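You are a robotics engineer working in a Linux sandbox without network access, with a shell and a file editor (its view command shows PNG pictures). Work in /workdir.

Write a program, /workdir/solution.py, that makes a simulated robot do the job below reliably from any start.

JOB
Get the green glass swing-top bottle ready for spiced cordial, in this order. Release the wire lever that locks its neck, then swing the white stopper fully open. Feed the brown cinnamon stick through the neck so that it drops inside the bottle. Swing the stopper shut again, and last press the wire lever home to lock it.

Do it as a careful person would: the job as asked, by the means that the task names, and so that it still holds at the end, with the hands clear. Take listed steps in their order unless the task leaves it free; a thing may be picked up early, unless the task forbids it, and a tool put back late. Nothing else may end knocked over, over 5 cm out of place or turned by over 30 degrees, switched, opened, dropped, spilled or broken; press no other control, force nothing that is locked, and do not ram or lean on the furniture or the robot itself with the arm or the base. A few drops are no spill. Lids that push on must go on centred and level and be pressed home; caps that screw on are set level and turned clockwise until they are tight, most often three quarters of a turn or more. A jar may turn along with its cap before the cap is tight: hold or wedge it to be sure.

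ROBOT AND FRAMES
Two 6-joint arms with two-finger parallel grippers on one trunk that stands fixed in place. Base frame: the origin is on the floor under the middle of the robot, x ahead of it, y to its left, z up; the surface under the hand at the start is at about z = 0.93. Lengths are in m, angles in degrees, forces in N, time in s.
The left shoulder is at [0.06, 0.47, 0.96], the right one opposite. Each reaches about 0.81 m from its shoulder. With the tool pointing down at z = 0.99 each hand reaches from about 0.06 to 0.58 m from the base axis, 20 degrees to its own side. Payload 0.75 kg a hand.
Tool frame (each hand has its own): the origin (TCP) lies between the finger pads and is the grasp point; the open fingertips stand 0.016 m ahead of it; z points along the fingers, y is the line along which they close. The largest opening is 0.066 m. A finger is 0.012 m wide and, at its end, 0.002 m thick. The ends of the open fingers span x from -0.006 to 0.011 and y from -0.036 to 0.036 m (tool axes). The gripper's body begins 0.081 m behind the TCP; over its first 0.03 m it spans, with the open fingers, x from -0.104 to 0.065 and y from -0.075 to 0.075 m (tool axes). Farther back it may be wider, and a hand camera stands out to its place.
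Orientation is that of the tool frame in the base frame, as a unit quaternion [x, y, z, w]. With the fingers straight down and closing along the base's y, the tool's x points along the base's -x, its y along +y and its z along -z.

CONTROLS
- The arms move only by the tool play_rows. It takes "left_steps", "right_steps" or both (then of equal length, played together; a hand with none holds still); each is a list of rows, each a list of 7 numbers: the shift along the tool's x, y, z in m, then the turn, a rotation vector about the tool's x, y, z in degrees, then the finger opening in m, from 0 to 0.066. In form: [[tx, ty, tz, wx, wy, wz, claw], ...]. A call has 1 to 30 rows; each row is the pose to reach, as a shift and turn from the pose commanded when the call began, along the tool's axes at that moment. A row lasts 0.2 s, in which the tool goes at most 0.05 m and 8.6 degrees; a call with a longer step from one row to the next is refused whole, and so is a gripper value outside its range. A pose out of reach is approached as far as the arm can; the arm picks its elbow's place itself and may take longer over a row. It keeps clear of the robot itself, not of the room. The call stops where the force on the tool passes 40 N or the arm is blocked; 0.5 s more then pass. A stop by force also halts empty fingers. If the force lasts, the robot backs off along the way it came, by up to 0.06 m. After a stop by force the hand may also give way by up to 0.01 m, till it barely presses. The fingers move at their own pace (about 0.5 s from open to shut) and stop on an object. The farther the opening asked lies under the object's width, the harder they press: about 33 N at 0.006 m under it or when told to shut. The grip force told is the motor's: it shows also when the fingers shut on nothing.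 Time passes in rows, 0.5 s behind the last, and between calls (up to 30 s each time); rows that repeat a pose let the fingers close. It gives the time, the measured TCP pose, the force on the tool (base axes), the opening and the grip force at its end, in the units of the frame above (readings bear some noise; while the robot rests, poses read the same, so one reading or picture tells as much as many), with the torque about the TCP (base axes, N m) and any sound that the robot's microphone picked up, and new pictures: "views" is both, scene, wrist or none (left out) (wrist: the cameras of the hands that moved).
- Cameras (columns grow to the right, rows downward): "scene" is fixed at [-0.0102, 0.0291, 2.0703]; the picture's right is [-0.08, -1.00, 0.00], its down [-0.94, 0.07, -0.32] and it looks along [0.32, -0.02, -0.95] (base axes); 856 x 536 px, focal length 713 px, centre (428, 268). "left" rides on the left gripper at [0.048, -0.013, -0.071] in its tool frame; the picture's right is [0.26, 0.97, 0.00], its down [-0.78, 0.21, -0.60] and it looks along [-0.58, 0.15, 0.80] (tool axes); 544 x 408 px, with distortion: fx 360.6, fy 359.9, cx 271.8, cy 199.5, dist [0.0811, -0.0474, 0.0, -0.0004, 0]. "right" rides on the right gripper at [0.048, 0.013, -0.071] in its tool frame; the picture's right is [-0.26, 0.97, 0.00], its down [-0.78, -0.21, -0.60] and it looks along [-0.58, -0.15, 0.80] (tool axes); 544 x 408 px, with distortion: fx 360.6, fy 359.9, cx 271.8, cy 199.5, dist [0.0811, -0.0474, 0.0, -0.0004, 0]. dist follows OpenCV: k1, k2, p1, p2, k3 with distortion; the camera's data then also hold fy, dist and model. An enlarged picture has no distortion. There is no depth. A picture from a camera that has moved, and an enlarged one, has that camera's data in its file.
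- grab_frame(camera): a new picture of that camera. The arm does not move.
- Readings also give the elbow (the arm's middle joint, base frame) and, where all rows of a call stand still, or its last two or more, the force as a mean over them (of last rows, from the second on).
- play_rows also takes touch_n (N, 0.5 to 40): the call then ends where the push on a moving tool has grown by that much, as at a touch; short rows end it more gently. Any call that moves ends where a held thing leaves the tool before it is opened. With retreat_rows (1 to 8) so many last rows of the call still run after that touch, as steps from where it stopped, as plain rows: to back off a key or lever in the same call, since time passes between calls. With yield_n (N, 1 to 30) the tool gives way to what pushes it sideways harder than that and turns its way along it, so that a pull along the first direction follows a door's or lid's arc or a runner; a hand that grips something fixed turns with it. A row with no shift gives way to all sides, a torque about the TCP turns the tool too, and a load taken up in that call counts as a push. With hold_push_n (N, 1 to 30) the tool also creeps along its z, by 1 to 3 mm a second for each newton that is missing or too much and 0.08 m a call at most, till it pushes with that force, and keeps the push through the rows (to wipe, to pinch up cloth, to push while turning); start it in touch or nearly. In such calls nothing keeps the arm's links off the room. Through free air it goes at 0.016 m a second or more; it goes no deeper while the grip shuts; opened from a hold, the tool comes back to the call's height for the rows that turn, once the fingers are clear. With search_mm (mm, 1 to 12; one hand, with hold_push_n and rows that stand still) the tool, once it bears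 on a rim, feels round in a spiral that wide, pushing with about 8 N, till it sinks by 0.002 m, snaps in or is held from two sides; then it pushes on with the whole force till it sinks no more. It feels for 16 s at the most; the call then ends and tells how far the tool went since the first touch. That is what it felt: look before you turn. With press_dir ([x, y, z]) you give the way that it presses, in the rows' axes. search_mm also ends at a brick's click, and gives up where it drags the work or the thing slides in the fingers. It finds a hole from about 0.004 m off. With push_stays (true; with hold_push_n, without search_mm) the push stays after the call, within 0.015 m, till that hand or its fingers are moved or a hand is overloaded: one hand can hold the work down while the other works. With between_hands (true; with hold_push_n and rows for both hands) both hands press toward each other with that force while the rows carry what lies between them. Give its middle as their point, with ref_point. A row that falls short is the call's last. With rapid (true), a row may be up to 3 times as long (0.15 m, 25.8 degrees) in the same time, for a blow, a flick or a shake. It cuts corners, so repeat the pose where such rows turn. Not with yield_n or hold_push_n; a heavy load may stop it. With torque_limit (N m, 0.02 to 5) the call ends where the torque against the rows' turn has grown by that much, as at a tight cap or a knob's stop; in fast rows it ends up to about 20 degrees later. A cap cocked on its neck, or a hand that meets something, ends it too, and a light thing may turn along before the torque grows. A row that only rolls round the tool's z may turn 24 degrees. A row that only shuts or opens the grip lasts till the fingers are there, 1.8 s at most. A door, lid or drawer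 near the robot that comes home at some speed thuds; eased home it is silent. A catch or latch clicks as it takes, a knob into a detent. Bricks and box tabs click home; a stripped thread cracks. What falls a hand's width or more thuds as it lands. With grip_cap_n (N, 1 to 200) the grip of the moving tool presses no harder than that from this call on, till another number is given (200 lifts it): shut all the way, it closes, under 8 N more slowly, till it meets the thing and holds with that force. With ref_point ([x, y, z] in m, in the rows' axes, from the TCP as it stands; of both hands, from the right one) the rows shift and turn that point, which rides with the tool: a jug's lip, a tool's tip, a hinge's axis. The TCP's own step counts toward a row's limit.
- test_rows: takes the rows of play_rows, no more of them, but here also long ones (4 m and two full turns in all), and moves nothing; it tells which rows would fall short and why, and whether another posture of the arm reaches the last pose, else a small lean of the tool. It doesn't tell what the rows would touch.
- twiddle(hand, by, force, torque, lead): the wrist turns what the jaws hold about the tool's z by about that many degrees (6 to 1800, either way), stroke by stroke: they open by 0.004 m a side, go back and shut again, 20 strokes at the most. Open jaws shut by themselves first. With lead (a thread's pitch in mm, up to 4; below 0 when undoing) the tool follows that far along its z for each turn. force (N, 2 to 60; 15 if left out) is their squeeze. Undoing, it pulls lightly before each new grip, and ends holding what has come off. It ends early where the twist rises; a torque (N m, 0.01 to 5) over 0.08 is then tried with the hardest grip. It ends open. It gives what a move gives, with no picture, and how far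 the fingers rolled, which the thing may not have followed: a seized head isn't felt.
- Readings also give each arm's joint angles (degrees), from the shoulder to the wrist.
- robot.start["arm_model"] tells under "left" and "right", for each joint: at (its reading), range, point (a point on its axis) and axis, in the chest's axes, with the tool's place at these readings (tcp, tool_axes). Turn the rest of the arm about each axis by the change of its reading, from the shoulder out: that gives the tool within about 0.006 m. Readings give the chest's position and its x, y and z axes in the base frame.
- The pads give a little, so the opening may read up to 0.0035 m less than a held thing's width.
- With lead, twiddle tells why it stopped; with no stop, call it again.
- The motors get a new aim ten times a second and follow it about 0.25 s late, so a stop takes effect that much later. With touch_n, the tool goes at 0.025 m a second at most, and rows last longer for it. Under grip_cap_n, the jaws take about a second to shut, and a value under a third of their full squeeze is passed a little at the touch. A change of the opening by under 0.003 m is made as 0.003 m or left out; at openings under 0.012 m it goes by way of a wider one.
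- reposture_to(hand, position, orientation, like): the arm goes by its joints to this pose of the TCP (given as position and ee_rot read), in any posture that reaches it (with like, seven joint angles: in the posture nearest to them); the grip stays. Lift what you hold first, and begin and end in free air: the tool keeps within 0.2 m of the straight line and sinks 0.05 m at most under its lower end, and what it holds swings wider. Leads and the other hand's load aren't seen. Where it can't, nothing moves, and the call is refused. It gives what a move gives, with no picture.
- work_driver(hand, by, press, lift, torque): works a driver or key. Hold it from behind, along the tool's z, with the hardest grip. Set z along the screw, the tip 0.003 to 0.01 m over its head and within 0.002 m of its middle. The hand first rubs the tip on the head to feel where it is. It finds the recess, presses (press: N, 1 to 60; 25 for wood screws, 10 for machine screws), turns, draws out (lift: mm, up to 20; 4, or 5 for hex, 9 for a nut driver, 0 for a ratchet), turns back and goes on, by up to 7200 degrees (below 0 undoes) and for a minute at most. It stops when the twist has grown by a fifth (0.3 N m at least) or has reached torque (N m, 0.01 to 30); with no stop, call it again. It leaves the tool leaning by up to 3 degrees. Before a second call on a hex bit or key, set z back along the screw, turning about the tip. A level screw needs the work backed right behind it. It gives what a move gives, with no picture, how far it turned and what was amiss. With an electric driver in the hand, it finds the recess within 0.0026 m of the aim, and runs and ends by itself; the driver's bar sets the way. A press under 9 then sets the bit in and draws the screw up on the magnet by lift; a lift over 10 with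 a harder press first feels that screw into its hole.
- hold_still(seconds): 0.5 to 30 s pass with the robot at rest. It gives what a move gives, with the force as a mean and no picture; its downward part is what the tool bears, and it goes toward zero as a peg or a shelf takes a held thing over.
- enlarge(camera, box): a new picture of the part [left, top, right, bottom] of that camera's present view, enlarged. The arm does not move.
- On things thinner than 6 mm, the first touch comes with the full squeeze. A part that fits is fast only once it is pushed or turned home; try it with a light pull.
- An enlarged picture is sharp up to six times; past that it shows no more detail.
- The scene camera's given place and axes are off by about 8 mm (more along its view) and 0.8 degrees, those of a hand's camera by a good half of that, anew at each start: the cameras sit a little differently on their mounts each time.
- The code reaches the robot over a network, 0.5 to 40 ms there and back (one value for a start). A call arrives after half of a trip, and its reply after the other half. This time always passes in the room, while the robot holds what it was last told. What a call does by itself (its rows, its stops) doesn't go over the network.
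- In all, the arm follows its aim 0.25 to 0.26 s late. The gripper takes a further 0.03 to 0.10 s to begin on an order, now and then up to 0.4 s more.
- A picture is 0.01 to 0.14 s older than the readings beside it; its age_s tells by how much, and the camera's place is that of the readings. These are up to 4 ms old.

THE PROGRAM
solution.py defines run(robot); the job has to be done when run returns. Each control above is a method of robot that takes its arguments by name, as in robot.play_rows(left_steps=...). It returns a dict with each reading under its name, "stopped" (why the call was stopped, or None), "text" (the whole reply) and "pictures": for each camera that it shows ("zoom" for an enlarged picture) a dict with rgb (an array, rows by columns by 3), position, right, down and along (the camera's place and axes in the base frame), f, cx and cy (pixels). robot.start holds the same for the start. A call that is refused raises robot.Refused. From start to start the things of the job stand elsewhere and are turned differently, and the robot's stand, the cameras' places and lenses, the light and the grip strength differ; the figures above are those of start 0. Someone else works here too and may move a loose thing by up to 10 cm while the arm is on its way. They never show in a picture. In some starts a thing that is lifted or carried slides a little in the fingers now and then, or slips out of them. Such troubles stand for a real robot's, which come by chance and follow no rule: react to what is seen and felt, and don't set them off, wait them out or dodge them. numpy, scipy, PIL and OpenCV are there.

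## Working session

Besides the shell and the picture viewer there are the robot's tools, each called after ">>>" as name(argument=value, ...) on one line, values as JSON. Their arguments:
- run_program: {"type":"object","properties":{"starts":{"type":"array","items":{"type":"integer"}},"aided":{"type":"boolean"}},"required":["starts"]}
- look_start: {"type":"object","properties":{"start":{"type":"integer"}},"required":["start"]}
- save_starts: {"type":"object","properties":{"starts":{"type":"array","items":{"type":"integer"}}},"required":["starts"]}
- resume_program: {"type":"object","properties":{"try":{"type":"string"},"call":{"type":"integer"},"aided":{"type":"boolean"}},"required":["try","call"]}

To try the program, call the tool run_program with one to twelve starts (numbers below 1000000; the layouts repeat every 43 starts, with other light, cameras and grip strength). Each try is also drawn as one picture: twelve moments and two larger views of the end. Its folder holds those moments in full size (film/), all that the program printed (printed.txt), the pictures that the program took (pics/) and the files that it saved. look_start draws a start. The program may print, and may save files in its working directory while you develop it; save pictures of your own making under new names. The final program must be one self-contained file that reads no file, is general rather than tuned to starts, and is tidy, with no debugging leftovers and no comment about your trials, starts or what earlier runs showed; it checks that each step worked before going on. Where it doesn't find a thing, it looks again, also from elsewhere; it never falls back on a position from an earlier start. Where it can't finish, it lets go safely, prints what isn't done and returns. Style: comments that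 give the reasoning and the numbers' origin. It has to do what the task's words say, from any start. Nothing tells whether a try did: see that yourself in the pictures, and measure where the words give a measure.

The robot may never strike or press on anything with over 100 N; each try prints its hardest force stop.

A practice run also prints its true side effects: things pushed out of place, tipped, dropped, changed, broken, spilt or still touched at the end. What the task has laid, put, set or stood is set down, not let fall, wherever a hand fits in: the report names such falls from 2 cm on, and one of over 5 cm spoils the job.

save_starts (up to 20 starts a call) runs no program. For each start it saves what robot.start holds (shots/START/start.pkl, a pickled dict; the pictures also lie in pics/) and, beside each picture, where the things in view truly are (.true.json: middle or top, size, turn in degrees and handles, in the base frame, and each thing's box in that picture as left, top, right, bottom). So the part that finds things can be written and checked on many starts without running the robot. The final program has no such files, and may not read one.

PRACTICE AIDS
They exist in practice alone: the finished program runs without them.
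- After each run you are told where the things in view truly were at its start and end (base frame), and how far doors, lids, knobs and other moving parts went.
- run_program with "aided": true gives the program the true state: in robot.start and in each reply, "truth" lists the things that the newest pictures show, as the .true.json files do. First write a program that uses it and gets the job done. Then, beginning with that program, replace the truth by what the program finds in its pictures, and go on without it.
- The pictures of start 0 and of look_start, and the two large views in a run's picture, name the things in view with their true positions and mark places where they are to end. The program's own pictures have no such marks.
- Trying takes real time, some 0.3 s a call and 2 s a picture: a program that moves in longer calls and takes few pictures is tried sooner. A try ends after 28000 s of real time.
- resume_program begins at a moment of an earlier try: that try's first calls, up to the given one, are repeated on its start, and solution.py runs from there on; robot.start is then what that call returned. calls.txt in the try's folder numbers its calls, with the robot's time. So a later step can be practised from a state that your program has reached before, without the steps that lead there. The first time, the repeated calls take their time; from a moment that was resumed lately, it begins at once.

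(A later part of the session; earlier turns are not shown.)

>>> run_program(starts=[36,14,79,57,80,60,98,91,101,102,104,105], aided=true)

```text
start 36: the program ran to its end; ended at 515 s after 326 calls; force stops 0; side effects: none; picture: runs/030_start36/film.png
truly, at the start (base frame, m): apple bottle wire lever middle [0.555, -0.042, 1.107], turned to -0.0 degrees (shut 0.0, open 60.0); apple bottle stopper middle [0.539, -0.048, 1.142], turned to -0.0 degrees (shut 0.0, open 130.0); cinnamon stick middle [0.355, -0.072, 0.934], turned 57.0 degrees; apple bottle middle [0.54, -0.048, 1.032], turned 113.0 degrees; pistachio middle [0.613, 0.497, 0.941], turned -86.0 degrees; pistachio middle [0.619, 0.474, 0.942], turned -68.0 degrees; pistachio middle [0.617, 0.527, 0.942], turned 174.0 degrees; pistachio middle [0.626, 0.484, 0.941], turned -33.0 degrees; grey bowl middle [0.635, 0.497, 0.962], turned 0.0 degrees; pistachio middle [0.624, 0.516, 0.941], turned -148.0 degrees; pistachio middle [0.634, 0.469, 0.942], turned 30.0 degrees; pistachio middle [0.636, 0.497, 0.941], turned 92.0 degrees; grounds cup middle [0.636, -0.45, 0.967], turned -90.0 degrees; coffee mill middle [0.66, -0.45, 1.011], turned -90.0 degrees; pistachio middle [0.635, 0.531, 0.943], turned 116.0 degrees; pistachio middle [0.644, 0.483, 0.942], turned 19.0 degrees
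truly, at the end (base frame, m): apple bottle wire lever middle [0.555, -0.033, 1.107], turned to -0.0 degrees (shut 0.0, open 60.0); apple bottle stopper middle [0.539, -0.038, 1.142], turned to -0.0 degrees (shut 0.0, open 130.0); cinnamon stick middle [0.542, -0.026, 0.967], turned -54.0 degrees; apple bottle middle [0.54, -0.038, 1.032], turned 108.0 degrees; pistachio middle [0.613, 0.497, 0.941], turned -86.0 degrees; pistachio middle [0.619, 0.474, 0.942], turned -68.0 degrees; pistachio middle [0.617, 0.527, 0.942], turned 174.0 degrees; pistachio middle [0.626, 0.484, 0.941], turned -33.0 degrees; grey bowl middle [0.635, 0.497, 0.962], turned 0.0 degrees; pistachio middle [0.624, 0.516, 0.941], turned -148.0 degrees; pistachio middle [0.634, 0.469, 0.942], turned 30.0 degrees; pistachio middle [0.636, 0.497, 0.941], turned 92.0 degrees; grounds cup middle [0.636, -0.45, 0.967], turned -90.0 degrees; coffee mill middle [0.66, -0.45, 1.011], turned -90.0 degrees; pistachio middle [0.635, 0.531, 0.943], turned 116.0 degrees; pistachio middle [0.644, 0.483, 0.942], turned 19.0 degrees
truly, parts that move: apple bottle wire lever turns from 0 (shut) to 60 (open) degrees: -0 at the start, -0 to 60 on the way, -0 at the end; apple bottle stopper turns from 0 (shut) to 130 (open) degrees: -0 at the start, -0 to 130 on the way, -0 at the end; baking cabinet top drawer slides from 0 (shut) to 400 (open) mm: 0 at the start, 0 to 0 on the way, 0 at the end; drawer unit top drawer slides from 0 (shut) to 400 (open) mm: 0 at the start, 0 to 0 on the way, 0 at the end; coffee mill crank turns from 0 (shut) to 360 (open) degrees: -0 at the start, -0 to -0 on the way, -0 at the end
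Done.

start 14: the program ran to its end; ended at 552 s after 356 calls; force stops 0; side effects: none; picture: runs/030_start14/film.png
truly, at the start (base frame, m): apple bottle wire lever middle [0.556, 0.042, 1.107], turned to -0.0 degrees (shut 0.0, open 60.0); apple bottle stopper middle [0.54, 0.049, 1.142], turned to -0.0 degrees (shut 0.0, open 130.0); cinnamon stick middle [0.342, -0.082, 0.934], turned 40.0 degrees; apple bottle middle [0.541, 0.049, 1.032], turned 64.0 degrees; coffee mill crank middle [0.61, -0.456, 1.119], turned to -0.0 degrees (shut 0.0, open 360.0); pistachio middle [0.553, 0.535, 0.942], turned -120.0 degrees; pistachio middle [0.553, 0.559, 0.942], turned -100.0 degrees; pistachio middle [0.569, 0.524, 0.942], turned -68.0 degrees; pistachio middle [0.563, 0.547, 0.941], turned -86.0 degrees; coffee canister middle [0.58, -0.57, 0.97], turned -90.0 degrees; pistachio middle [0.576, 0.534, 0.941], turned -33.0 degrees; grey bowl middle [0.585, 0.547, 0.962], turned 0.0 degrees; pistachio middle [0.567, 0.577, 0.942], turned 174.0 degrees; pistachio middle [0.584, 0.519, 0.942], turned 30.0 degrees; pistachio middle [0.574, 0.566, 0.941], turned -148.0 degrees; coffee mill middle [0.61, -0.4, 1.011], turned -90.0 degrees
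truly, at the end (base frame, m): apple bottle wire lever middle [0.558, 0.034, 1.107], turned to -0.0 degrees (shut 0.0, open 60.0); apple bottle stopper middle [0.542, 0.039, 1.142], turned to -0.0 degrees (shut 0.0, open 130.0); cinnamon stick middle [0.541, 0.032, 0.966], turned -110.0 degrees; apple bottle middle [0.542, 0.038, 1.032], turned 74.0 degrees; coffee mill crank middle [0.61, -0.456, 1.119], turned to -0.0 degrees (shut 0.0, open 360.0); pistachio middle [0.553, 0.535, 0.942], turned -120.0 degrees; pistachio middle [0.553, 0.559, 0.942], turned -100.0 degrees; pistachio middle [0.569, 0.524, 0.942], turned -68.0 degrees; pistachio middle [0.563, 0.547, 0.941], turned -86.0 degrees; pistachio middle [0.576, 0.534, 0.941], turned -33.0 degrees; coffee canister middle [0.58, -0.57, 0.97], turned -90.0 degrees; grey bowl middle [0.585, 0.547, 0.962], turned 0.0 degrees; pistachio middle [0.584, 0.519, 0.942], turned 30.0 degrees; pistachio middle [0.567, 0.577, 0.942], turned 174.0 degrees; pistachio middle [0.574, 0.566, 0.941], turned -148.0 degrees; coffee mill middle [0.61, -0.4, 1.011], turned -90.0 degrees
truly, parts that move: apple bottle wire lever turns from 0 (shut) to 60 (open) degrees: -0 at the start, -0 to 60 on the way, -0 at the end; apple bottle stopper turns from 0 (shut) to 130 (open) degrees: -0 at the start, -0 to 130 on the way, -0 at the end; coffee mill crank turns from 0 (shut) to 360 (open) degrees: -0 at the start, -0 to -0 on the way, -0 at the end; mug wall cupboard flap turns from 0 (shut) to 85 (open) degrees: 0 at the start, 0 to 0 on the way, 0 at the end; baking cabinet top drawer slides from 0 (shut) to 400 (open) mm: 0 at the start, 0 to 0 on the way, 0 at the end; drawer unit top drawer slides from 0 (shut) to 400 (open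) mm: 0 at the start, 0 to 0 on the way, 0 at the end; drawer unit third drawer slides from 0 (shut) to 400 (open) mm: 0 at the start, 0 to 0 on the way, 0 at the end
Could not swing the stopper open: the fingers did not get the stopper.
Could not press the wire lever home: the right arm cannot reach that far.
Could not press the wire lever home: the right arm cannot reach that far.
Done.

start 79: the program ran to its end; ended at 503 s after 316 calls; force stops 0; side effects: none; picture: runs/030_start79/film.png
truly, at the start (base frame, m): apple bottle wire lever middle [0.555, -0.042, 1.107], turned to -0.0 degrees (shut 0.0, open 60.0); apple bottle stopper middle [0.539, -0.048, 1.142], turned to -0.0 degrees (shut 0.0, open 130.0); cinnamon stick middle [0.355, -0.072, 0.934], turned 57.0 degrees; apple bottle middle [0.54, -0.048, 1.032], turned 113.0 degrees; pistachio middle [0.603, 0.485, 0.942], turned -120.0 degrees; pistachio middle [0.603, 0.509, 0.942], turned -100.0 degrees; pistachio middle [0.613, 0.497, 0.941], turned -86.0 degrees; pistachio middle [0.619, 0.474, 0.942], turned -68.0 degrees; pistachio middle [0.617, 0.527, 0.942], turned 174.0 degrees; pistachio middle [0.626, 0.484, 0.941], turned -33.0 degrees; grey bowl middle [0.635, 0.497, 0.962], turned 0.0 degrees; pistachio middle [0.624, 0.516, 0.941], turned -148.0 degrees; pistachio middle [0.634, 0.469, 0.942], turned 30.0 degrees; pistachio middle [0.636, 0.497, 0.941], turned 92.0 degrees; grounds cup middle [0.636, -0.45, 0.967], turned -90.0 degrees; coffee mill middle [0.66, -0.45, 1.011], turned -90.0 degrees
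truly, at the end (base frame, m): apple bottle wire lever middle [0.55, -0.043, 1.107], turned to -0.0 degrees (shut 0.0, open 60.0); apple bottle stopper middle [0.534, -0.05, 1.142], turned to -0.0 degrees (shut 0.0, open 130.0); cinnamon stick middle [0.535, -0.057, 0.962], turned 1.0 degrees; apple bottle middle [0.535, -0.05, 1.032], turned 114.0 degrees; pistachio middle [0.603, 0.485, 0.942], turned -120.0 degrees; pistachio middle [0.603, 0.509, 0.942], turned -100.0 degrees; pistachio middle [0.613, 0.497, 0.941], turned -86.0 degrees; pistachio middle [0.619, 0.474, 0.942], turned -68.0 degrees; pistachio middle [0.617, 0.527, 0.942], turned 174.0 degrees; pistachio middle [0.626, 0.484, 0.941], turned -33.0 degrees; grey bowl middle [0.635, 0.497, 0.962], turned 0.0 degrees; pistachio middle [0.624, 0.516, 0.941], turned -148.0 degrees; pistachio middle [0.634, 0.469, 0.942], turned 30.0 degrees; grounds cup middle [0.636, -0.45, 0.967], turned -90.0 degrees; pistachio middle [0.636, 0.497, 0.941], turned 92.0 degrees; coffee mill middle [0.66, -0.45, 1.011], turned -90.0 degrees
truly, parts that move: apple bottle wire lever turns from 0 (shut) to 60 (open) degrees: -0 at the start, -0 to 60 on the way, -0 at the end; apple bottle stopper turns from 0 (shut) to 130 (open) degrees: -0 at the start, -0 to 130 on the way, -0 at the end; baking cabinet top drawer slides from 0 (shut) to 400 (open) mm: 0 at the start, 0 to 0 on the way, 0 at the end; drawer unit top drawer slides from 0 (shut) to 400 (open) mm: 0 at the start, 0 to 0 on the way, 0 at the end; coffee mill crank turns from 0 (shut) to 360 (open) degrees: -0 at the start, -0 to -0 on the way, -0 at the end
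Could not drop the cinnamon stick into the bottle: the stick was not seen where it should be.
Done.

start 57: the program ran to its end; ended at 350 s after 231 calls; force stops 0; side effects: none; picture: runs/030_start57/film.png
truly, at the start (base frame, m): apple bottle wire lever middle [0.556, 0.042, 1.107], turned to -0.0 degrees (shut 0.0, open 60.0); apple bottle stopper middle [0.54, 0.049, 1.142], turned to -0.0 degrees (shut 0.0, open 130.0); cinnamon stick middle [0.342, -0.082, 0.934], turned 40.0 degrees; apple bottle middle [0.541, 0.049, 1.032], turned 64.0 degrees; coffee mill crank middle [0.61, -0.456, 1.119], turned to -0.0 degrees (shut 0.0, open 360.0); pistachio middle [0.553, 0.535, 0.942], turned -120.0 degrees; pistachio middle [0.553, 0.559, 0.942], turned -100.0 degrees; pistachio middle [0.569, 0.524, 0.942], turned -68.0 degrees; pistachio middle [0.563, 0.547, 0.941], turned -86.0 degrees; coffee canister middle [0.58, -0.57, 0.97], turned -90.0 degrees; pistachio middle [0.576, 0.534, 0.941], turned -33.0 degrees; grey bowl middle [0.585, 0.547, 0.962], turned 0.0 degrees; pistachio middle [0.567, 0.577, 0.942], turned 174.0 degrees; pistachio middle [0.584, 0.519, 0.942], turned 30.0 degrees; pistachio middle [0.574, 0.566, 0.941], turned -148.0 degrees; coffee mill middle [0.61, -0.4, 1.011], turned -90.0 degrees
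truly, at the end (base frame, m): apple bottle wire lever middle [0.557, 0.039, 1.107], turned to -0.0 degrees (shut 0.0, open 60.0); apple bottle stopper middle [0.541, 0.046, 1.142], turned to -0.0 degrees (shut 0.0, open 130.0); cinnamon stick middle [0.542, 0.059, 0.968], turned -1.0 degrees; apple bottle middle [0.542, 0.046, 1.032], turned 65.0 degrees; coffee mill crank middle [0.61, -0.456, 1.119], turned to -0.0 degrees (shut 0.0, open 360.0); pistachio middle [0.553, 0.535, 0.942], turned -120.0 degrees; pistachio middle [0.553, 0.559, 0.942], turned -100.0 degrees; pistachio middle [0.569, 0.524, 0.942], turned -68.0 degrees; pistachio middle [0.563, 0.547, 0.941], turned -86.0 degrees; pistachio middle [0.576, 0.534, 0.941], turned -33.0 degrees; grey bowl middle [0.585, 0.547, 0.962], turned 0.0 degrees; coffee canister middle [0.58, -0.57, 0.97], turned -90.0 degrees; pistachio middle [0.567, 0.577, 0.942], turned 174.0 degrees; pistachio middle [0.584, 0.519, 0.942], turned 30.0 degrees; pistachio middle [0.574, 0.566, 0.941], turned -148.0 degrees; coffee mill middle [0.61, -0.4, 1.011], turned -90.0 degrees
truly, parts that move: apple bottle wire lever turns from 0 (shut) to 60 (open) degrees: -0 at the start, -0 to 60 on the way, -0 at the end; apple bottle stopper turns from 0 (shut) to 130 (open) degrees: -0 at the start, -0 to 130 on the way, -0 at the end; coffee mill crank turns from 0 (shut) to 360 (open) degrees: -0 at the start, -0 to -0 on the way, -0 at the end; mug wall cupboard flap turns from 0 (shut) to 85 (open) degrees: 0 at the start, 0 to 0 on the way, 0 at the end; baking cabinet top drawer slides from 0 (shut) to 400 (open) mm: 0 at the start, 0 to 0 on the way, 0 at the end; drawer unit top drawer slides from 0 (shut) to 400 (open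) mm: 0 at the start, 0 to 0 on the way, 0 at the end; coffee maker switch turns from 0 (shut) to 24 (open) degrees: -0 at the start, -0 to -0 on the way, -0 at the end
Done.

start 80: the program ran to its end; ended at 658 s after 423 calls; force stops 0; side effects: none; picture: runs/030_start80/film.png
truly, at the start (base frame, m): apple bottle wire lever middle [0.485, 0.077, 1.107], turned to -0.0 degrees (shut 0.0, open 60.0); apple bottle stopper middle [0.499, 0.067, 1.142], turned to -0.0 degrees (shut 0.0, open 130.0); cinnamon stick middle [0.637, -0.277, 0.934], turned 121.0 degrees; apple bottle middle [0.498, 0.067, 1.032], turned -128.0 degrees
truly, at the end (base frame, m): apple bottle wire lever middle [0.48, 0.077, 1.107], turned to -0.0 degrees (shut 0.0, open 60.0); apple bottle stopper middle [0.495, 0.069, 1.142], turned to -0.0 degrees (shut 0.0, open 130.0); cinnamon stick middle [0.494, 0.056, 0.969], turned 14.0 degrees; apple bottle middle [0.494, 0.069, 1.032], turned -119.0 degrees
truly, parts that move: apple bottle wire lever turns from 0 (shut) to 60 (open) degrees: -0 at the start, -0 to 60 on the way, -0 at the end; apple bottle stopper turns from 0 (shut) to 130 (open) degrees: -0 at the start, -0 to 130 on the way, -0 at the end; drawer unit top drawer slides from 0 (shut) to 400 (open) mm: 0 at the start, 0 to 0 on the way, 0 at the end; baking cabinet top drawer slides from 0 (shut) to 400 (open) mm: 0 at the start, 0 to 0 on the way, 0 at the end
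Could not release the wire lever: the right arm cannot reach that far.
Could not release the wire lever: the right arm cannot reach that far.
Done.

start 60: the program ran to its end; ended at 484 s after 300 calls; force stops 0; side effects: none; picture: runs/030_start60/film.png
truly, at the start (base frame, m): apple bottle wire lever middle [0.641, 0.132, 1.107], turned to -0.0 degrees (shut 0.0, open 60.0); apple bottle stopper middle [0.624, 0.127, 1.142], turned to -0.0 degrees (shut 0.0, open 130.0); cinnamon stick middle [0.476, -0.239, 0.934], turned -39.0 degrees; apple bottle middle [0.625, 0.127, 1.032], turned 108.0 degrees; pistachio middle [0.653, 0.485, 0.942], turned -120.0 degrees; pistachio middle [0.653, 0.509, 0.942], turned -100.0 degrees; pistachio middle [0.663, 0.497, 0.941], turned -86.0 degrees; pistachio middle [0.669, 0.474, 0.942], turned -68.0 degrees; pistachio middle [0.667, 0.527, 0.942], turned 174.0 degrees; pistachio middle [0.676, 0.484, 0.941], turned -33.0 degrees; pistachio middle [0.674, 0.516, 0.941], turned -148.0 degrees; grey bowl middle [0.685, 0.497, 0.962], turned 0.0 degrees; pistachio middle [0.684, 0.469, 0.942], turned 30.0 degrees; pistachio middle [0.686, 0.497, 0.941], turned 92.0 degrees; pistachio middle [0.685, 0.531, 0.943], turned 116.0 degrees; grounds cup middle [0.686, -0.45, 0.967], turned -90.0 degrees
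truly, at the end (base frame, m): apple bottle wire lever middle [0.652, 0.129, 1.107], turned to -0.0 degrees (shut 0.0, open 60.0); apple bottle stopper middle [0.636, 0.126, 1.142], turned to -0.0 degrees (shut 0.0, open 130.0); cinnamon stick middle [0.641, 0.135, 0.968], turned 53.0 degrees; apple bottle middle [0.636, 0.126, 1.032], turned 102.0 degrees; pistachio middle [0.653, 0.485, 0.942], turned -120.0 degrees; pistachio middle [0.653, 0.509, 0.942], turned -100.0 degrees; pistachio middle [0.663, 0.497, 0.941], turned -86.0 degrees; pistachio middle [0.669, 0.474, 0.942], turned -68.0 degrees; pistachio middle [0.667, 0.527, 0.942], turned 174.0 degrees; pistachio middle [0.676, 0.484, 0.941], turned -33.0 degrees; pistachio middle [0.674, 0.516, 0.941], turned -148.0 degrees; grey bowl middle [0.685, 0.497, 0.962], turned 0.0 degrees; pistachio middle [0.684, 0.469, 0.942], turned 30.0 degrees; pistachio middle [0.686, 0.497, 0.941], turned 92.0 degrees; pistachio middle [0.685, 0.531, 0.943], turned 116.0 degrees; grounds cup middle [0.686, -0.45, 0.967], turned -90.0 degrees
truly, parts that move: apple bottle wire lever turns from 0 (shut) to 60 (open) degrees: -0 at the start, -0 to 60 on the way, -0 at the end; apple bottle stopper turns from 0 (shut) to 130 (open) degrees: -0 at the start, -0 to 130 on the way, -0 at the end; drawer unit top drawer slides from 0 (shut) to 400 (open) mm: 0 at the start, 0 to 0 on the way, 0 at the end; coffee mill crank turns from 0 (shut) to 360 (open) degrees: -0 at the start, -0 to -0 on the way, -0 at the end; baking cabinet top drawer slides from 0 (shut) to 400 (open) mm: 0 at the start, 0 to 0 on the way, 0 at the end
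Could not swing the stopper open: the right arm was stopped: stopped in row 30 (right hand): the held thing left the tool; the commanded pose is now the measured one.
Done.

start 98: the program ran to its end; ended at 496 s after 312 calls; force stops 0; side effects: none; picture: runs/030_start98/film.png
truly, at the start (base frame, m): apple bottle wire lever middle [0.379, 0.106, 1.107], turned to -0.0 degrees (shut 0.0, open 60.0); apple bottle stopper middle [0.396, 0.108, 1.142], turned to -0.0 degrees (shut 0.0, open 130.0); cinnamon stick middle [0.367, -0.173, 0.934], turned 157.0 degrees; apple bottle middle [0.395, 0.108, 1.032], turned -84.0 degrees; coffee mill crank middle [0.66, -0.506, 1.119], turned to -0.0 degrees (shut 0.0, open 360.0); pistachio middle [0.603, 0.485, 0.942], turned -120.0 degrees; pistachio middle [0.603, 0.509, 0.942], turned -100.0 degrees; pistachio middle [0.613, 0.497, 0.941], turned -86.0 degrees; pistachio middle [0.619, 0.474, 0.942], turned -68.0 degrees; pistachio middle [0.617, 0.527, 0.942], turned 174.0 degrees; pistachio middle [0.626, 0.484, 0.941], turned -33.0 degrees; grey bowl middle [0.635, 0.497, 0.962], turned 0.0 degrees; pistachio middle [0.624, 0.516, 0.941], turned -148.0 degrees; pistachio middle [0.634, 0.469, 0.942], turned 30.0 degrees; pistachio middle [0.636, 0.497, 0.941], turned 92.0 degrees; pistachio middle [0.635, 0.531, 0.943], turned 116.0 degrees
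truly, at the end (base frame, m): apple bottle wire lever middle [0.376, 0.106, 1.107], turned to -0.0 degrees (shut 0.0, open 60.0); apple bottle stopper middle [0.393, 0.108, 1.142], turned to -0.0 degrees (shut 0.0, open 130.0); cinnamon stick middle [0.393, 0.109, 0.969], turned 40.0 degrees; apple bottle middle [0.392, 0.108, 1.032], turned -84.0 degrees; coffee mill crank middle [0.66, -0.506, 1.119], turned to -0.0 degrees (shut 0.0, open 360.0); pistachio middle [0.603, 0.485, 0.942], turned -120.0 degrees; pistachio middle [0.603, 0.509, 0.942], turned -100.0 degrees; pistachio middle [0.613, 0.497, 0.941], turned -86.0 degrees; pistachio middle [0.619, 0.474, 0.942], turned -68.0 degrees; pistachio middle [0.617, 0.527, 0.942], turned 174.0 degrees; pistachio middle [0.626, 0.484, 0.941], turned -33.0 degrees; grey bowl middle [0.635, 0.497, 0.962], turned 0.0 degrees; pistachio middle [0.624, 0.516, 0.941], turned -148.0 degrees; pistachio middle [0.634, 0.469, 0.942], turned 30.0 degrees; pistachio middle [0.636, 0.497, 0.941], turned 92.0 degrees; pistachio middle [0.635, 0.531, 0.943], turned 116.0 degrees
truly, parts that move: apple bottle wire lever turns from 0 (shut) to 60 (open) degrees: -0 at the start, -0 to 60 on the way, -0 at the end; apple bottle stopper turns from 0 (shut) to 130 (open) degrees: -0 at the start, -0 to 130 on the way, -0 at the end; coffee mill crank turns from 0 (shut) to 360 (open) degrees: -0 at the start, -0 to -0 on the way, -0 at the end; mug wall cupboard flap turns from 0 (shut) to 85 (open) degrees: 0 at the start, 0 to 0 on the way, 0 at the end; baking cabinet top drawer slides from 0 (shut) to 400 (open) mm: 0 at the start, 0 to 0 on the way, 0 at the end; drawer unit top drawer slides from 0 (shut) to 400 (open) mm: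 0 at the start, 0 to 0 on the way, 0 at the end
Done.

start 91: the program ran to its end; ended at 441 s after 277 calls; force stops 0; side effects: none; picture: runs/030_start91/film.png
truly, at the start (base frame, m): apple bottle wire lever middle [0.47, 0.008, 1.107], turned to -0.0 degrees (shut 0.0, open 60.0); apple bottle stopper middle [0.477, 0.024, 1.142], turned to -0.0 degrees (shut 0.0, open 130.0); cinnamon stick middle [0.339, -0.175, 0.934], turned 35.0 degrees; apple bottle middle [0.477, 0.023, 1.032], turned -24.0 degrees; coffee mill crank middle [0.66, -0.506, 1.119], turned to -0.0 degrees (shut 0.0, open 360.0); pistachio middle [0.603, 0.485, 0.942], turned -120.0 degrees; pistachio middle [0.603, 0.509, 0.942], turned -100.0 degrees; pistachio middle [0.613, 0.497, 0.941], turned -86.0 degrees; pistachio middle [0.619, 0.474, 0.942], turned -68.0 degrees; pistachio middle [0.617, 0.527, 0.942], turned 174.0 degrees; pistachio middle [0.626, 0.484, 0.941], turned -33.0 degrees; grey bowl middle [0.635, 0.497, 0.962], turned 0.0 degrees; pistachio middle [0.624, 0.516, 0.941], turned -148.0 degrees; pistachio middle [0.634, 0.469, 0.942], turned 30.0 degrees; pistachio middle [0.636, 0.497, 0.941], turned 92.0 degrees; grounds cup middle [0.636, -0.45, 0.967], turned -90.0 degrees
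truly, at the end (base frame, m): apple bottle wire lever middle [0.48, -0.004, 1.107], turned to -0.0 degrees (shut 0.0, open 60.0); apple bottle stopper middle [0.486, 0.012, 1.142], turned to -0.0 degrees (shut 0.0, open 130.0); cinnamon stick middle [0.492, -0.002, 0.969], turned -86.0 degrees; apple bottle middle [0.486, 0.011, 1.032], turned -21.0 degrees; coffee mill crank middle [0.66, -0.506, 1.119], turned to -0.0 degrees (shut 0.0, open 360.0); pistachio middle [0.603, 0.485, 0.942], turned -120.0 degrees; pistachio middle [0.603, 0.509, 0.942], turned -100.0 degrees; pistachio middle [0.613, 0.497, 0.941], turned -86.0 degrees; pistachio middle [0.619, 0.474, 0.942], turned -68.0 degrees; pistachio middle [0.617, 0.527, 0.942], turned 174.0 degrees; pistachio middle [0.626, 0.484, 0.941], turned -33.0 degrees; grey bowl middle [0.635, 0.497, 0.962], turned 0.0 degrees; pistachio middle [0.624, 0.516, 0.941], turned -148.0 degrees; pistachio middle [0.634, 0.469, 0.942], turned 30.0 degrees; pistachio middle [0.636, 0.497, 0.941], turned 92.0 degrees; pistachio middle [0.635, 0.531, 0.943], turned 116.0 degrees
truly, parts that move: apple bottle wire lever turns from 0 (shut) to 60 (open) degrees: -0 at the start, -0 to 60 on the way, -0 at the end; apple bottle stopper turns from 0 (shut) to 130 (open) degrees: -0 at the start, -0 to 130 on the way, -0 at the end; coffee mill crank turns from 0 (shut) to 360 (open) degrees: -0 at the start, -0 to -0 on the way, -0 at the end; mug wall cupboard flap turns from 0 (shut) to 85 (open) degrees: 0 at the start, 0 to 0 on the way, 0 at the end; baking cabinet top drawer slides from 0 (shut) to 400 (open) mm: 0 at the start, 0 to 0 on the way, 0 at the end; drawer unit top drawer slides from 0 (shut) to 400 (open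) mm: 0 at the start, 0 to 0 on the way, 0 at the end
Could not release the wire lever: the lever did not come up.
Done.

start 101: the program ran to its end; ended at 388 s after 251 calls; force stops 0; side effects: none; picture: runs/030_start101/film.png
truly, at the start (base frame, m): apple bottle wire lever middle [0.423, 0.044, 1.107], turned to -0.0 degrees (shut 0.0, open 60.0); apple bottle stopper middle [0.42, 0.061, 1.142], turned to -0.0 degrees (shut 0.0, open 130.0); cinnamon stick middle [0.523, -0.219, 0.934], turned 108.0 degrees; apple bottle middle [0.42, 0.06, 1.032], turned 9.0 degrees; pistachio middle [0.603, 0.485, 0.942], turned -120.0 degrees; pistachio middle [0.603, 0.509, 0.942], turned -100.0 degrees; pistachio middle [0.613, 0.497, 0.941], turned -86.0 degrees; pistachio middle [0.619, 0.474, 0.942], turned -68.0 degrees; pistachio middle [0.617, 0.527, 0.942], turned 174.0 degrees; pistachio middle [0.626, 0.484, 0.941], turned -33.0 degrees; grey bowl middle [0.635, 0.497, 0.962], turned 0.0 degrees; pistachio middle [0.624, 0.516, 0.941], turned -148.0 degrees; pistachio middle [0.634, 0.469, 0.942], turned 30.0 degrees; pistachio middle [0.636, 0.497, 0.941], turned 92.0 degrees; grounds cup middle [0.636, -0.45, 0.967], turned -90.0 degrees; coffee mill middle [0.66, -0.45, 1.011], turned -90.0 degrees
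truly, at the end (base frame, m): apple bottle wire lever middle [0.423, 0.044, 1.107], turned to -0.0 degrees (shut 0.0, open 60.0); apple bottle stopper middle [0.42, 0.061, 1.142], turned to -0.0 degrees (shut 0.0, open 130.0); cinnamon stick middle [0.415, 0.069, 0.968], turned -129.0 degrees; apple bottle middle [0.42, 0.061, 1.032], turned 9.0 degrees; pistachio middle [0.603, 0.485, 0.942], turned -120.0 degrees; pistachio middle [0.603, 0.509, 0.942], turned -100.0 degrees; pistachio middle [0.613, 0.497, 0.941], turned -86.0 degrees; pistachio middle [0.619, 0.474, 0.942], turned -68.0 degrees; pistachio middle [0.617, 0.527, 0.942], turned 174.0 degrees; pistachio middle [0.626, 0.484, 0.941], turned -33.0 degrees; grey bowl middle [0.635, 0.497, 0.962], turned 0.0 degrees; pistachio middle [0.624, 0.516, 0.941], turned -148.0 degrees; pistachio middle [0.634, 0.469, 0.942], turned 30.0 degrees; pistachio middle [0.636, 0.497, 0.941], turned 92.0 degrees; grounds cup middle [0.636, -0.45, 0.967], turned -90.0 degrees; coffee mill middle [0.66, -0.45, 1.011], turned -90.0 degrees
truly, parts that move: apple bottle wire lever turns from 0 (shut) to 60 (open) degrees: -0 at the start, -0 to 60 on the way, -0 at the end; apple bottle stopper turns from 0 (shut) to 130 (open) degrees: -0 at the start, -0 to 130 on the way, -0 at the end; mug wall cupboard flap turns from 0 (shut) to 85 (open) degrees: 0 at the start, 0 to 0 on the way, 0 at the end; baking cabinet top drawer slides from 0 (shut) to 400 (open) mm: 0 at the start, 0 to 0 on the way, 0 at the end; drawer unit top drawer slides from 0 (shut) to 400 (open) mm: 0 at the start, 0 to 0 on the way, 0 at the end; coffee mill crank turns from 0 (shut) to 360 (open) degrees: -0 at the start, -0 to -0 on the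 way, -0 at the end
Done.

start 102: the program ran to its end; ended at 483 s after 302 calls; force stops 0; side effects: none; picture: runs/030_start102/film.png
truly, at the start (base frame, m): apple bottle wire lever middle [0.369, 0.012, 1.107], turned to -0.0 degrees (shut 0.0, open 60.0); apple bottle stopper middle [0.385, 0.006, 1.142], turned to -0.0 degrees (shut 0.0, open 130.0); cinnamon stick middle [0.451, -0.047, 0.934], turned 0.0 degrees; apple bottle middle [0.384, 0.006, 1.032], turned -112.0 degrees; pistachio middle [0.653, 0.485, 0.942], turned -120.0 degrees; pistachio middle [0.653, 0.509, 0.942], turned -100.0 degrees; pistachio middle [0.663, 0.497, 0.941], turned -86.0 degrees; pistachio middle [0.669, 0.474, 0.942], turned -68.0 degrees; pistachio middle [0.667, 0.527, 0.942], turned 174.0 degrees; pistachio middle [0.676, 0.484, 0.941], turned -33.0 degrees; pistachio middle [0.674, 0.516, 0.941], turned -148.0 degrees; grey bowl middle [0.685, 0.497, 0.962], turned 0.0 degrees; pistachio middle [0.684, 0.469, 0.942], turned 30.0 degrees; pistachio middle [0.686, 0.497, 0.941], turned 92.0 degrees; pistachio middle [0.685, 0.531, 0.943], turned 116.0 degrees; grounds cup middle [0.686, -0.45, 0.967], turned -90.0 degrees
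truly, at the end (base frame, m): apple bottle wire lever middle [0.368, 0.002, 1.107], turned to -0.0 degrees (shut 0.0, open 60.0); apple bottle stopper middle [0.384, -0.004, 1.142], turned to -0.0 degrees (shut 0.0, open 130.0); cinnamon stick middle [0.384, -0.017, 0.969], turned 9.0 degrees; apple bottle middle [0.384, -0.004, 1.032], turned -108.0 degrees; pistachio middle [0.653, 0.485, 0.942], turned -120.0 degrees; pistachio middle [0.653, 0.509, 0.942], turned -100.0 degrees; pistachio middle [0.663, 0.497, 0.941], turned -86.0 degrees; pistachio middle [0.669, 0.474, 0.942], turned -68.0 degrees; pistachio middle [0.667, 0.527, 0.942], turned 174.0 degrees; pistachio middle [0.676, 0.484, 0.941], turned -33.0 degrees; pistachio middle [0.674, 0.516, 0.941], turned -148.0 degrees; grey bowl middle [0.685, 0.497, 0.962], turned 0.0 degrees; pistachio middle [0.684, 0.469, 0.942], turned 30.0 degrees; pistachio middle [0.686, 0.497, 0.941], turned 92.0 degrees; pistachio middle [0.685, 0.531, 0.943], turned 116.0 degrees; grounds cup middle [0.686, -0.45, 0.967], turned -90.0 degrees
truly, parts that move: apple bottle wire lever turns from 0 (shut) to 60 (open) degrees: -0 at the start, -0 to 60 on the way, -0 at the end; apple bottle stopper turns from 0 (shut) to 130 (open) degrees: -0 at the start, -0 to 130 on the way, -0 at the end; drawer unit top drawer slides from 0 (shut) to 400 (open) mm: 0 at the start, 0 to 0 on the way, 0 at the end; coffee mill crank turns from 0 (shut) to 360 (open) degrees: -0 at the start, -0 to -0 on the way, -0 at the end; baking cabinet top drawer slides from 0 (shut) to 400 (open) mm: 0 at the start, 0 to 0 on the way, 0 at the end; drawer unit third drawer slides from 0 (shut) to 400 (open) mm: 0 at the start, 0 to 0 on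 the way, 0 at the end
Done.

start 104: the program ran to its end; ended at 392 s after 246 calls; force stops 0; side effects: none; picture: runs/030_start104/film.png
truly, at the start (base frame, m): apple bottle wire lever middle [0.591, 0.149, 1.107], turned to -0.0 degrees (shut 0.0, open 60.0); apple bottle stopper middle [0.581, 0.135, 1.142], turned to -0.0 degrees (shut 0.0, open 130.0); cinnamon stick middle [0.481, -0.104, 0.934], turned 141.0 degrees; apple bottle middle [0.581, 0.136, 1.032], turned 142.0 degrees; coffee mill crank middle [0.71, -0.506, 1.119], turned to -0.0 degrees (shut 0.0, open 360.0); pistachio middle [0.653, 0.485, 0.942], turned -120.0 degrees; pistachio middle [0.653, 0.509, 0.942], turned -100.0 degrees; pistachio middle [0.663, 0.497, 0.941], turned -86.0 degrees; pistachio middle [0.669, 0.474, 0.942], turned -68.0 degrees; pistachio middle [0.667, 0.527, 0.942], turned 174.0 degrees; pistachio middle [0.676, 0.484, 0.941], turned -33.0 degrees; pistachio middle [0.674, 0.516, 0.941], turned -148.0 degrees; grey bowl middle [0.685, 0.497, 0.962], turned 0.0 degrees; pistachio middle [0.684, 0.469, 0.942], turned 30.0 degrees; pistachio middle [0.686, 0.497, 0.941], turned 92.0 degrees; pistachio middle [0.685, 0.531, 0.943], turned 116.0 degrees
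truly, at the end (base frame, m): apple bottle wire lever middle [0.588, 0.162, 1.107], turned to -0.0 degrees (shut 0.0, open 60.0); apple bottle stopper middle [0.577, 0.149, 1.142], turned to -0.0 degrees (shut 0.0, open 130.0); cinnamon stick middle [0.564, 0.148, 0.968], turned -84.0 degrees; apple bottle middle [0.578, 0.149, 1.032], turned 142.0 degrees; coffee mill crank middle [0.71, -0.506, 1.119], turned to -0.0 degrees (shut 0.0, open 360.0); pistachio middle [0.653, 0.485, 0.942], turned -120.0 degrees; pistachio middle [0.653, 0.509, 0.942], turned -100.0 degrees; pistachio middle [0.663, 0.497, 0.941], turned -86.0 degrees; pistachio middle [0.669, 0.474, 0.942], turned -68.0 degrees; pistachio middle [0.667, 0.527, 0.942], turned 174.0 degrees; pistachio middle [0.676, 0.484, 0.941], turned -33.0 degrees; pistachio middle [0.674, 0.516, 0.941], turned -148.0 degrees; grey bowl middle [0.685, 0.497, 0.962], turned 0.0 degrees; pistachio middle [0.684, 0.469, 0.942], turned 30.0 degrees; pistachio middle [0.686, 0.497, 0.941], turned 92.0 degrees; pistachio middle [0.685, 0.531, 0.943], turned 116.0 degrees
truly, parts that move: apple bottle wire lever turns from 0 (shut) to 60 (open) degrees: -0 at the start, -0 to 60 on the way, -0 at the end; apple bottle stopper turns from 0 (shut) to 130 (open) degrees: -0 at the start, -0 to 130 on the way, -0 at the end; coffee mill crank turns from 0 (shut) to 360 (open) degrees: -0 at the start, -0 to -0 on the way, -0 at the end; drawer unit top drawer slides from 0 (shut) to 400 (open) mm: 0 at the start, 0 to 0 on the way, 0 at the end; baking cabinet top drawer slides from 0 (shut) to 400 (open) mm: 0 at the start, 0 to 0 on the way, 0 at the end; drawer unit third drawer slides from 0 (shut) to 400 (open) mm: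 0 at the start, 0 to 0 on the way, 0 at the end
Done.

start 105: the program ran to its end; ended at 553 s after 356 calls; force stops 0; side effects: none; picture: runs/030_start105/film.png
truly, at the start (base frame, m): apple bottle wire lever middle [0.425, -0.003, 1.107], turned to -0.0 degrees (shut 0.0, open 60.0); apple bottle stopper middle [0.428, -0.02, 1.142], turned to -0.0 degrees (shut 0.0, open 130.0); cinnamon stick middle [0.373, -0.118, 0.934], turned -49.0 degrees; apple bottle middle [0.428, -0.019, 1.032], turned -170.0 degrees; pistachio middle [0.603, 0.409, 0.942], turned -100.0 degrees; pistachio middle [0.603, 0.385, 0.942], turned -120.0 degrees; pistachio middle [0.617, 0.427, 0.942], turned 174.0 degrees; pistachio middle [0.613, 0.397, 0.941], turned -86.0 degrees; dip bowl middle [0.605, 0.595, 0.96], turned 0.0 degrees; pistachio middle [0.624, 0.416, 0.941], turned -148.0 degrees; pistachio middle [0.619, 0.374, 0.942], turned -68.0 degrees; grey bowl middle [0.635, 0.397, 0.962], turned 0.0 degrees; pistachio middle [0.635, 0.431, 0.943], turned 116.0 degrees; pistachio middle [0.626, 0.384, 0.941], turned -33.0 degrees; pistachio middle [0.636, 0.397, 0.941], turned 92.0 degrees; pistachio middle [0.643, 0.41, 0.941], turned 145.0 degrees
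truly, at the end (base frame, m): apple bottle wire lever middle [0.437, -0.008, 1.107], turned to -0.0 degrees (shut 0.0, open 60.0); apple bottle stopper middle [0.439, -0.025, 1.142], turned to -0.0 degrees (shut 0.0, open 130.0); cinnamon stick middle [0.449, -0.016, 0.968], turned 121.0 degrees; apple bottle middle [0.439, -0.025, 1.032], turned -172.0 degrees; pistachio middle [0.603, 0.409, 0.942], turned -100.0 degrees; pistachio middle [0.603, 0.385, 0.942], turned -120.0 degrees; pistachio middle [0.617, 0.427, 0.942], turned 174.0 degrees; pistachio middle [0.613, 0.397, 0.941], turned -86.0 degrees; dip bowl middle [0.605, 0.595, 0.96], turned 0.0 degrees; pistachio middle [0.624, 0.416, 0.941], turned -148.0 degrees; pistachio middle [0.619, 0.374, 0.942], turned -68.0 degrees; grey bowl middle [0.635, 0.397, 0.962], turned 0.0 degrees; pistachio middle [0.635, 0.431, 0.943], turned 116.0 degrees; pistachio middle [0.626, 0.384, 0.941], turned -33.0 degrees; pistachio middle [0.636, 0.397, 0.941], turned 92.0 degrees; grounds cup middle [0.636, -0.55, 0.967], turned -90.0 degrees
truly, parts that move: apple bottle wire lever turns from 0 (shut) to 60 (open) degrees: -0 at the start, -0 to 60 on the way, -0 at the end; apple bottle stopper turns from 0 (shut) to 130 (open) degrees: -0 at the start, -0 to 130 on the way, -0 at the end; drawer unit top drawer slides from 0 (shut) to 400 (open) mm: 0 at the start, 0 to 0 on the way, 0 at the end; coffee mill crank turns from 0 (shut) to 360 (open) degrees: -0 at the start, -0 to -0 on the way, -0 at the end
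Could not release the wire lever: the lever did not come up.
Done.
```

```bash
cd /workdir; cut -c1-170 runs/030_start80/log.txt | grep -v "^#[0-9]* [a-z_]*$" | head -90
```

```text
#2 v1 d [-3  2 12] [ 639 -278  946] tilt [ 3.  -2.7] psi 30 =0.67 |  [ 637 -277  934] y31 t0
#4 v2 d [ 0 -2 11] [ 498   64 1147] tilt [-1.3 -0.6] psi 143 L1 S-1 =0.60 |  L-0 S-0 [ 498   67 1032] y142 t0
#10 v3 d [-20  -7   7] [ 478   56 1144] tilt [-2.4 -0.1] psi 140 L1 S-1 =0.58 |  L-0 S-0 [ 498   67 1032] y142 t0
#10 bring left  [0.463 0.02  1.136]
#10 stroke left 2.926 [0.463 0.02  1.136] -91.639
#10 take_hold left 2.926
#12 v4 d [2 1 0] [ 481   57 1140] tilt [ 0.3 -0. ] psi 141 L1 S0 =0.55 |  L-0 S-0 [ 498   67 1032] y142 t0
#14 v5 d [0 1 0] [ 481   58 1140] tilt [-0.1 -0.1] psi 141 L1 S-0 =0.54 |  L-0 S-0 [ 498   67 1032] y142 t0
#16 v6 d [1 4 2] [ 482   62 1142] tilt [-0.1 -0.7] psi 144 L1 S-0 =0.53 |  L-0 S-0 [ 498   67 1032] y142 t0
#18 v7 d [3 0 2] [ 485   62 1144] tilt [0.8 0.1] psi 142 L0 S1 =0.52 |  L-0 S-0 [ 498   67 1032] y142 t0
#21 v8 d [1 0 0] [ 485   63 1144] tilt [-0.6  0.2] psi 144 L-1 S0 =0.45 |  L-0 S-0 [ 498   67 1032] y142 t0
#22 carry left 2.926 [0.463 0.02  1.136] -91.639
#24 v9 d [ 1 10  2] [ 489   59 1149] tilt [ 0.8 -1. ] psi 144 L-1 S0 =0.45 |  L-0 S-0 [ 499   66 1037] y142 t1
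#24    base [-1.  2.] gap 0.0551 dz 5 hand 4
#26 v10 d [-10  -7   1] [ 488   59 1153] tilt [-0.4 -0.5] psi 143 L-1 S1 =0.48 |  L-0 S-0 [ 501   65 1041] y142 t1
#26    base [2. 1.] gap 0.0551 dz 9 hand 9
#28 v11 d [  1 -12   2] [ 487   61 1162] tilt [-0.6 -0.4] psi 144 L-1 S1 =0.47 |  L-0 S-0 [ 500   67 1051] y142 t1
#28    base [3. 1.] gap 0.0551 dz 18 hand 18
#30 v12 d [-10  -7   2] [ 479   51 1162] tilt [-0.8 -0.1] psi 119 L-1 S1 =0.45 |  L-0 S-0 [ 493   56 1052] y120 t1
#30    base [3. 1.] gap 0.0551 dz 18 hand 18
#32 v13 d [0 9 3] [ 473   39 1163] tilt [-1.6 -0.7] psi 96 L-1 S1 =0.47 |  L-0 S-0 [ 489   49 1052] y98 t2
#32    base [4. 4.] gap 0.0551 dz 19 hand 16
#34 v14 d [-10  -6   2] [ 465   32 1169] tilt [-1.2  0.6] psi 75 L-1 S1 =0.49 |  L-0 S-0 [ 486   40 1064] y77 t3
#34    base [4. 2.] gap 0.0551 dz 25 hand 23
#36 v15 d [-11   6   0] [ 460   22 1161] tilt [-1.   0.7] psi 50 L0 S2 =0.49 |  L-0 S-0 [ 483   25 1064] y54 t4
#36    base [2. 2.] gap 0.0551 dz 17 hand 18
#44 v16 d [-11  -7   2] [ 464   21 1134] tilt [-0.8  1.3] psi 52 L-0 S1 =0.48 |  L-0 S-0 [ 486   25 1034] y54 t3
#44    base [5. 2.] gap 0.0551 dz -10 hand -11
#47 v17 d [ 5 -1 -4] [ 472   15 1131] tilt [ 1.8 -1.1] psi 51 L-0 S2 =0.49 |  L-0 S-0 [ 490   21 1033] y55 t0
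#47 stroke left -3.492 [0.463 0.02  1.136] -87.814
#47 take_hold left -3.492
#49 v18 d [ 8  3 17] [ 478   19 1148] tilt [-1.1  1.1] psi 55 L0 S0 =0.46 |  L-0 S-0 [ 490   21 1032] y55 t0
#51 v19 d [-1  0 -2] [ 478   18 1145] tilt [-0.1 -0.2] psi 56 L0 S0 =0.45 |  L-0 S-0 [ 490   21 1032] y55 t0
#54 v20 d [-1 -1 -1] [ 477   17 1143] tilt [-0.  -0.1] psi 55 L1 S1 =0.42 |  L-0 S-0 [ 490   21 1032] y55 t0
#55 carry left -3.492 [0.463 0.02  1.136] -87.814
#57 v21 d [ 9 -4  1] [ 478   16 1147] tilt [ 0.1 -0.5] psi 56 L1 S1 =0.41 |  L-0 S-0 [ 490   21 1036] y55 t1
#57    base [-1.  1.] gap 0.052 dz 4 hand 3
#59 v22 d [  0 -10   2] [ 478   14 1151] tilt [-0.2 -0.4] psi 55 L1 S1 =0.42 |  L-0 S-0 [ 490   19 1040] y55 t0
#59    base [-0.  1.] gap 0.052 dz 8 hand 7
#61 v23 d [9 6 1] [ 476   16 1155] tilt [-0.6  0. ] psi 55 L1 S0 =0.40 |  L-0 S-0 [ 489   21 1045] y55 t0
#61    base [0. 0.] gap 0.052 dz 12 hand 12
#63 v24 d [0 1 0] [ 475   19 1164] tilt [-0.6  0.8] psi 56 L1 S0 =0.41 |  L-0 S-0 [ 488   22 1053] y55 t1
#63    base [ 1. -2.] gap 0.052 dz 21 hand 20
#65 v25 d [-1 12 -1] [ 471   18 1162] tilt [-0.8 -0. ] psi 33 L0 S0 =0.37 |  L-0 S-0 [ 485   23 1054] y34 t1
#65    base [-0.  1.] gap 0.052 dz 19 hand 20
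#67 v26 d [ 9 -4 -1] [ 467   20 1161] tilt [-0.5 -0.3] psi 11 L0 S1 =0.38 |  L-0 S-0 [ 484   28 1054] y13 t0
#67    base [-2.  2.] gap 0.052 dz 17 hand 19
#69 v27 d [ 0 -9 -1] [ 461   24 1168] tilt [-1.   0.7] psi -11 L-0 S0 =0.42 |  L-0 S-0 [ 483   31 1067] y-8 t2
#69    base [1. 2.] gap 0.0524 dz 25 hand 26
#71 v28 d [-9 -4  0] [ 461   22 1162] tilt [-0.3  0.3] psi -33 L0 S0 =0.46 |  L-0 S-0 [ 482   26 1064] y-30 t2
#71    base [-0.  1.] gap 0.0524 dz 18 hand 19
#79 v29 d [  1 -11   1] [ 464   22 1132] tilt [-0.4  1.2] psi -33 L-0 S-0 =0.43 |  L-0 S-0 [ 485   25 1034] y-29 t2
#79    base [2. 2.] gap 0.052 dz -11 hand -11
#82 v30 d [ 4 -3 -1] [ 469   15 1132] tilt [ 1.2 -0.7] psi -32 L-2 S0 =0.46 |  L-0 S-0 [ 487   22 1032] y-29 t0
#82 take_hold left -77.1
#84 v31 d [-1 -1  3] [ 466   15 1135] tilt [ 0.2 -0.8] psi -27 L0 S0 =0.51 |  L-0 S-0 [ 489   24 1032] y-22 t0
#87 v32 d [ 2  0 -1] [ 468   16 1136] tilt [ 0.3 -0.2] psi -26 L-0 S1 =0.48 |  L-0 S-0 [ 489   24 1032] y-22 t0
#92 v33 d [ 1  2 -2] [ 469   18 1133] tilt [-0.8  0.9] psi -25 L-0 S-1 =0.44 |  L-0 S-0 [ 489   24 1032] y-22 t0
#102 v34 d [6 4 1] [ 475   21 1134] tilt [0.  2.4] psi -21 L0 S-1 =0.62 |  L-0 S-0 [ 489   24 1033] y-22 t0
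#104 v35 d [ 0  2 -1] [ 476   22 1138] tilt [ 0.6 -1.1] psi -20 L0 S-1 =0.63 |  L-0 S-0 [ 489   24 1033] y-22 t0
#109 v36 d [ 1  0 -2] [ 477   23 1134] tilt [-0.7 -0.1] psi -22 L0 S-0 =0.55 |  L-0 S-0 [ 489   24 1033] y-22 t0
#113 TROUBLE release_lever the right arm cannot reach that far
#125 v37 d [-2 -1  1] [ 475   22 1135] tilt [0.5 1.2] psi -20 L1 S-1 =0.65 |  L-0 S-0 [ 489   24 1033] y-22 t0
#127 v38 d [ 0  2 -1] [ 475   23 1136] tilt [-0. -0.] psi -20 L0 S-1 =0.62 |  L-0 S-0 [ 489   24 1033] y-22 t0
#132 v39 d [ 2 -1 -2] [ 477   23 1134] tilt [-0.7 -0. ] psi -22 L0 S-0 =0.56 |  L-0 S-0 [ 489   24 1033] y-22 t0
#136 TROUBLE release_lever the right arm cannot reach that far
#147 v40 d [12 -1 12] [ 489   22 1147] tilt [-1.6 -0.3] psi -22 L-1 S-1 =0.59 |  L-0 S-0 [ 490   24 1032] y-21 t0
#148 v41 d [-1  0  3] [ 488   21 1150] tilt [-1.6 -0.3] psi -21 L1 S-2 =0.56 |  L-0 S-0 [ 490   24 1032] y-21 t0
#154 v42 d [-19  -7   7] [ 469   14 1144] tilt [-2.4  0.1] psi -22 L0 S-1 =0.59 |  L-0 S-0 [ 490   24 1032] y-21 t0
#154 bring left  [0.458 0.014 1.136]
#154 stroke left -40.394 [0.458 0.014 1.136] -14.212
#154 take_hold left -40.394
#156 v43 d [1 0 0] [ 472   15 1140] tilt [ 0.3 -0.3] psi -22 L1 S-1 =0.58 |  L-0 S-0 [ 490   24 1032] y-21 t0
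#158 v44 d [1 0 0] [ 473   15 1140] tilt [ 0.2 -0.1] psi -22 L1 S-1 =0.53 |  L-0 S-0 [ 490   24 1032] y-21 t0
#160 v45 d [2 2 0] [ 475   17 1141] tilt [-0.1 -0.1] psi -22 L0 S-1 =0.47 |  L-0 S-0 [ 490   24 1032] y-21 t0
#164 v46 d [1 0 0] [ 476   17 1141] tilt [ 0.  -0.4] psi -22 L-0 S-1 =0.39 |  L-0 S-0 [ 490   24 1032] y-21 t0
#165 carry left -40.394 [0.458 0.014 1.136] -14.212
#167 v47 d [ -1 -11   1] [ 479   15 1143] tilt [ 0.2 -1.2] psi -22 L-0 S-1 =0.36 |  L-0 S-0 [ 491   25 1033] y-20 t1
#167    base [-2.  2.] gap 0.0524 dz 2 hand 1
#169 v48 d [ 8 -5  0] [ 476   14 1150] tilt [-0.8 -1. ] psi -23 L-0 S-1 =0.38 |  L-0 S-0 [ 490   24 1041] y-21 t1
#169    base [0. 3.] gap 0.0524 dz 8 hand 9
#171 v49 d [ -1 -11   1] [ 476   17 1158] tilt [-1.1 -0.3] psi -22 L0 S-1 =0.40 |  L-0 S-0 [ 492   25 1049] y-21 t1
#171    base [2. 2.] gap 0.0524 dz 16 hand 16
#173 v50 d [ -1 -10   1] [ 456   13 1162] tilt [-1.3  0.2] psi -36 L0 S-1 =0.44 |  L-0 S-0 [ 475   22 1056] y-34 t2
#173    base [2. 2.] gap 0.0524 dz 21 hand 21
#180 v51 d [-10  -5   1] [ 455   18 1141] tilt [-1.7  1.4] psi -35 L-0 S-1 =0.43 |  L-0 S-0 [ 476   25 1034] y-33 t3
#180    base [5. 1.] gap 0.0524 dz 0 hand -1
#183 v52 d [ 2  1 -1] [ 463   14 1140] tilt [0.3 0.2] psi -36 L-1 S-1 =0.42 |  L-0 S-0 [ 480   23 1032] y-33 t0
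#183 take_hold left -80.547
#185 v53 d [-5  0 -7] [ 458   14 1133] tilt [ 1.3 -1.8] psi -35 L-1 S0 =0.53 |  L-0 S-0 [ 480   23 1032] y-33 t0
```

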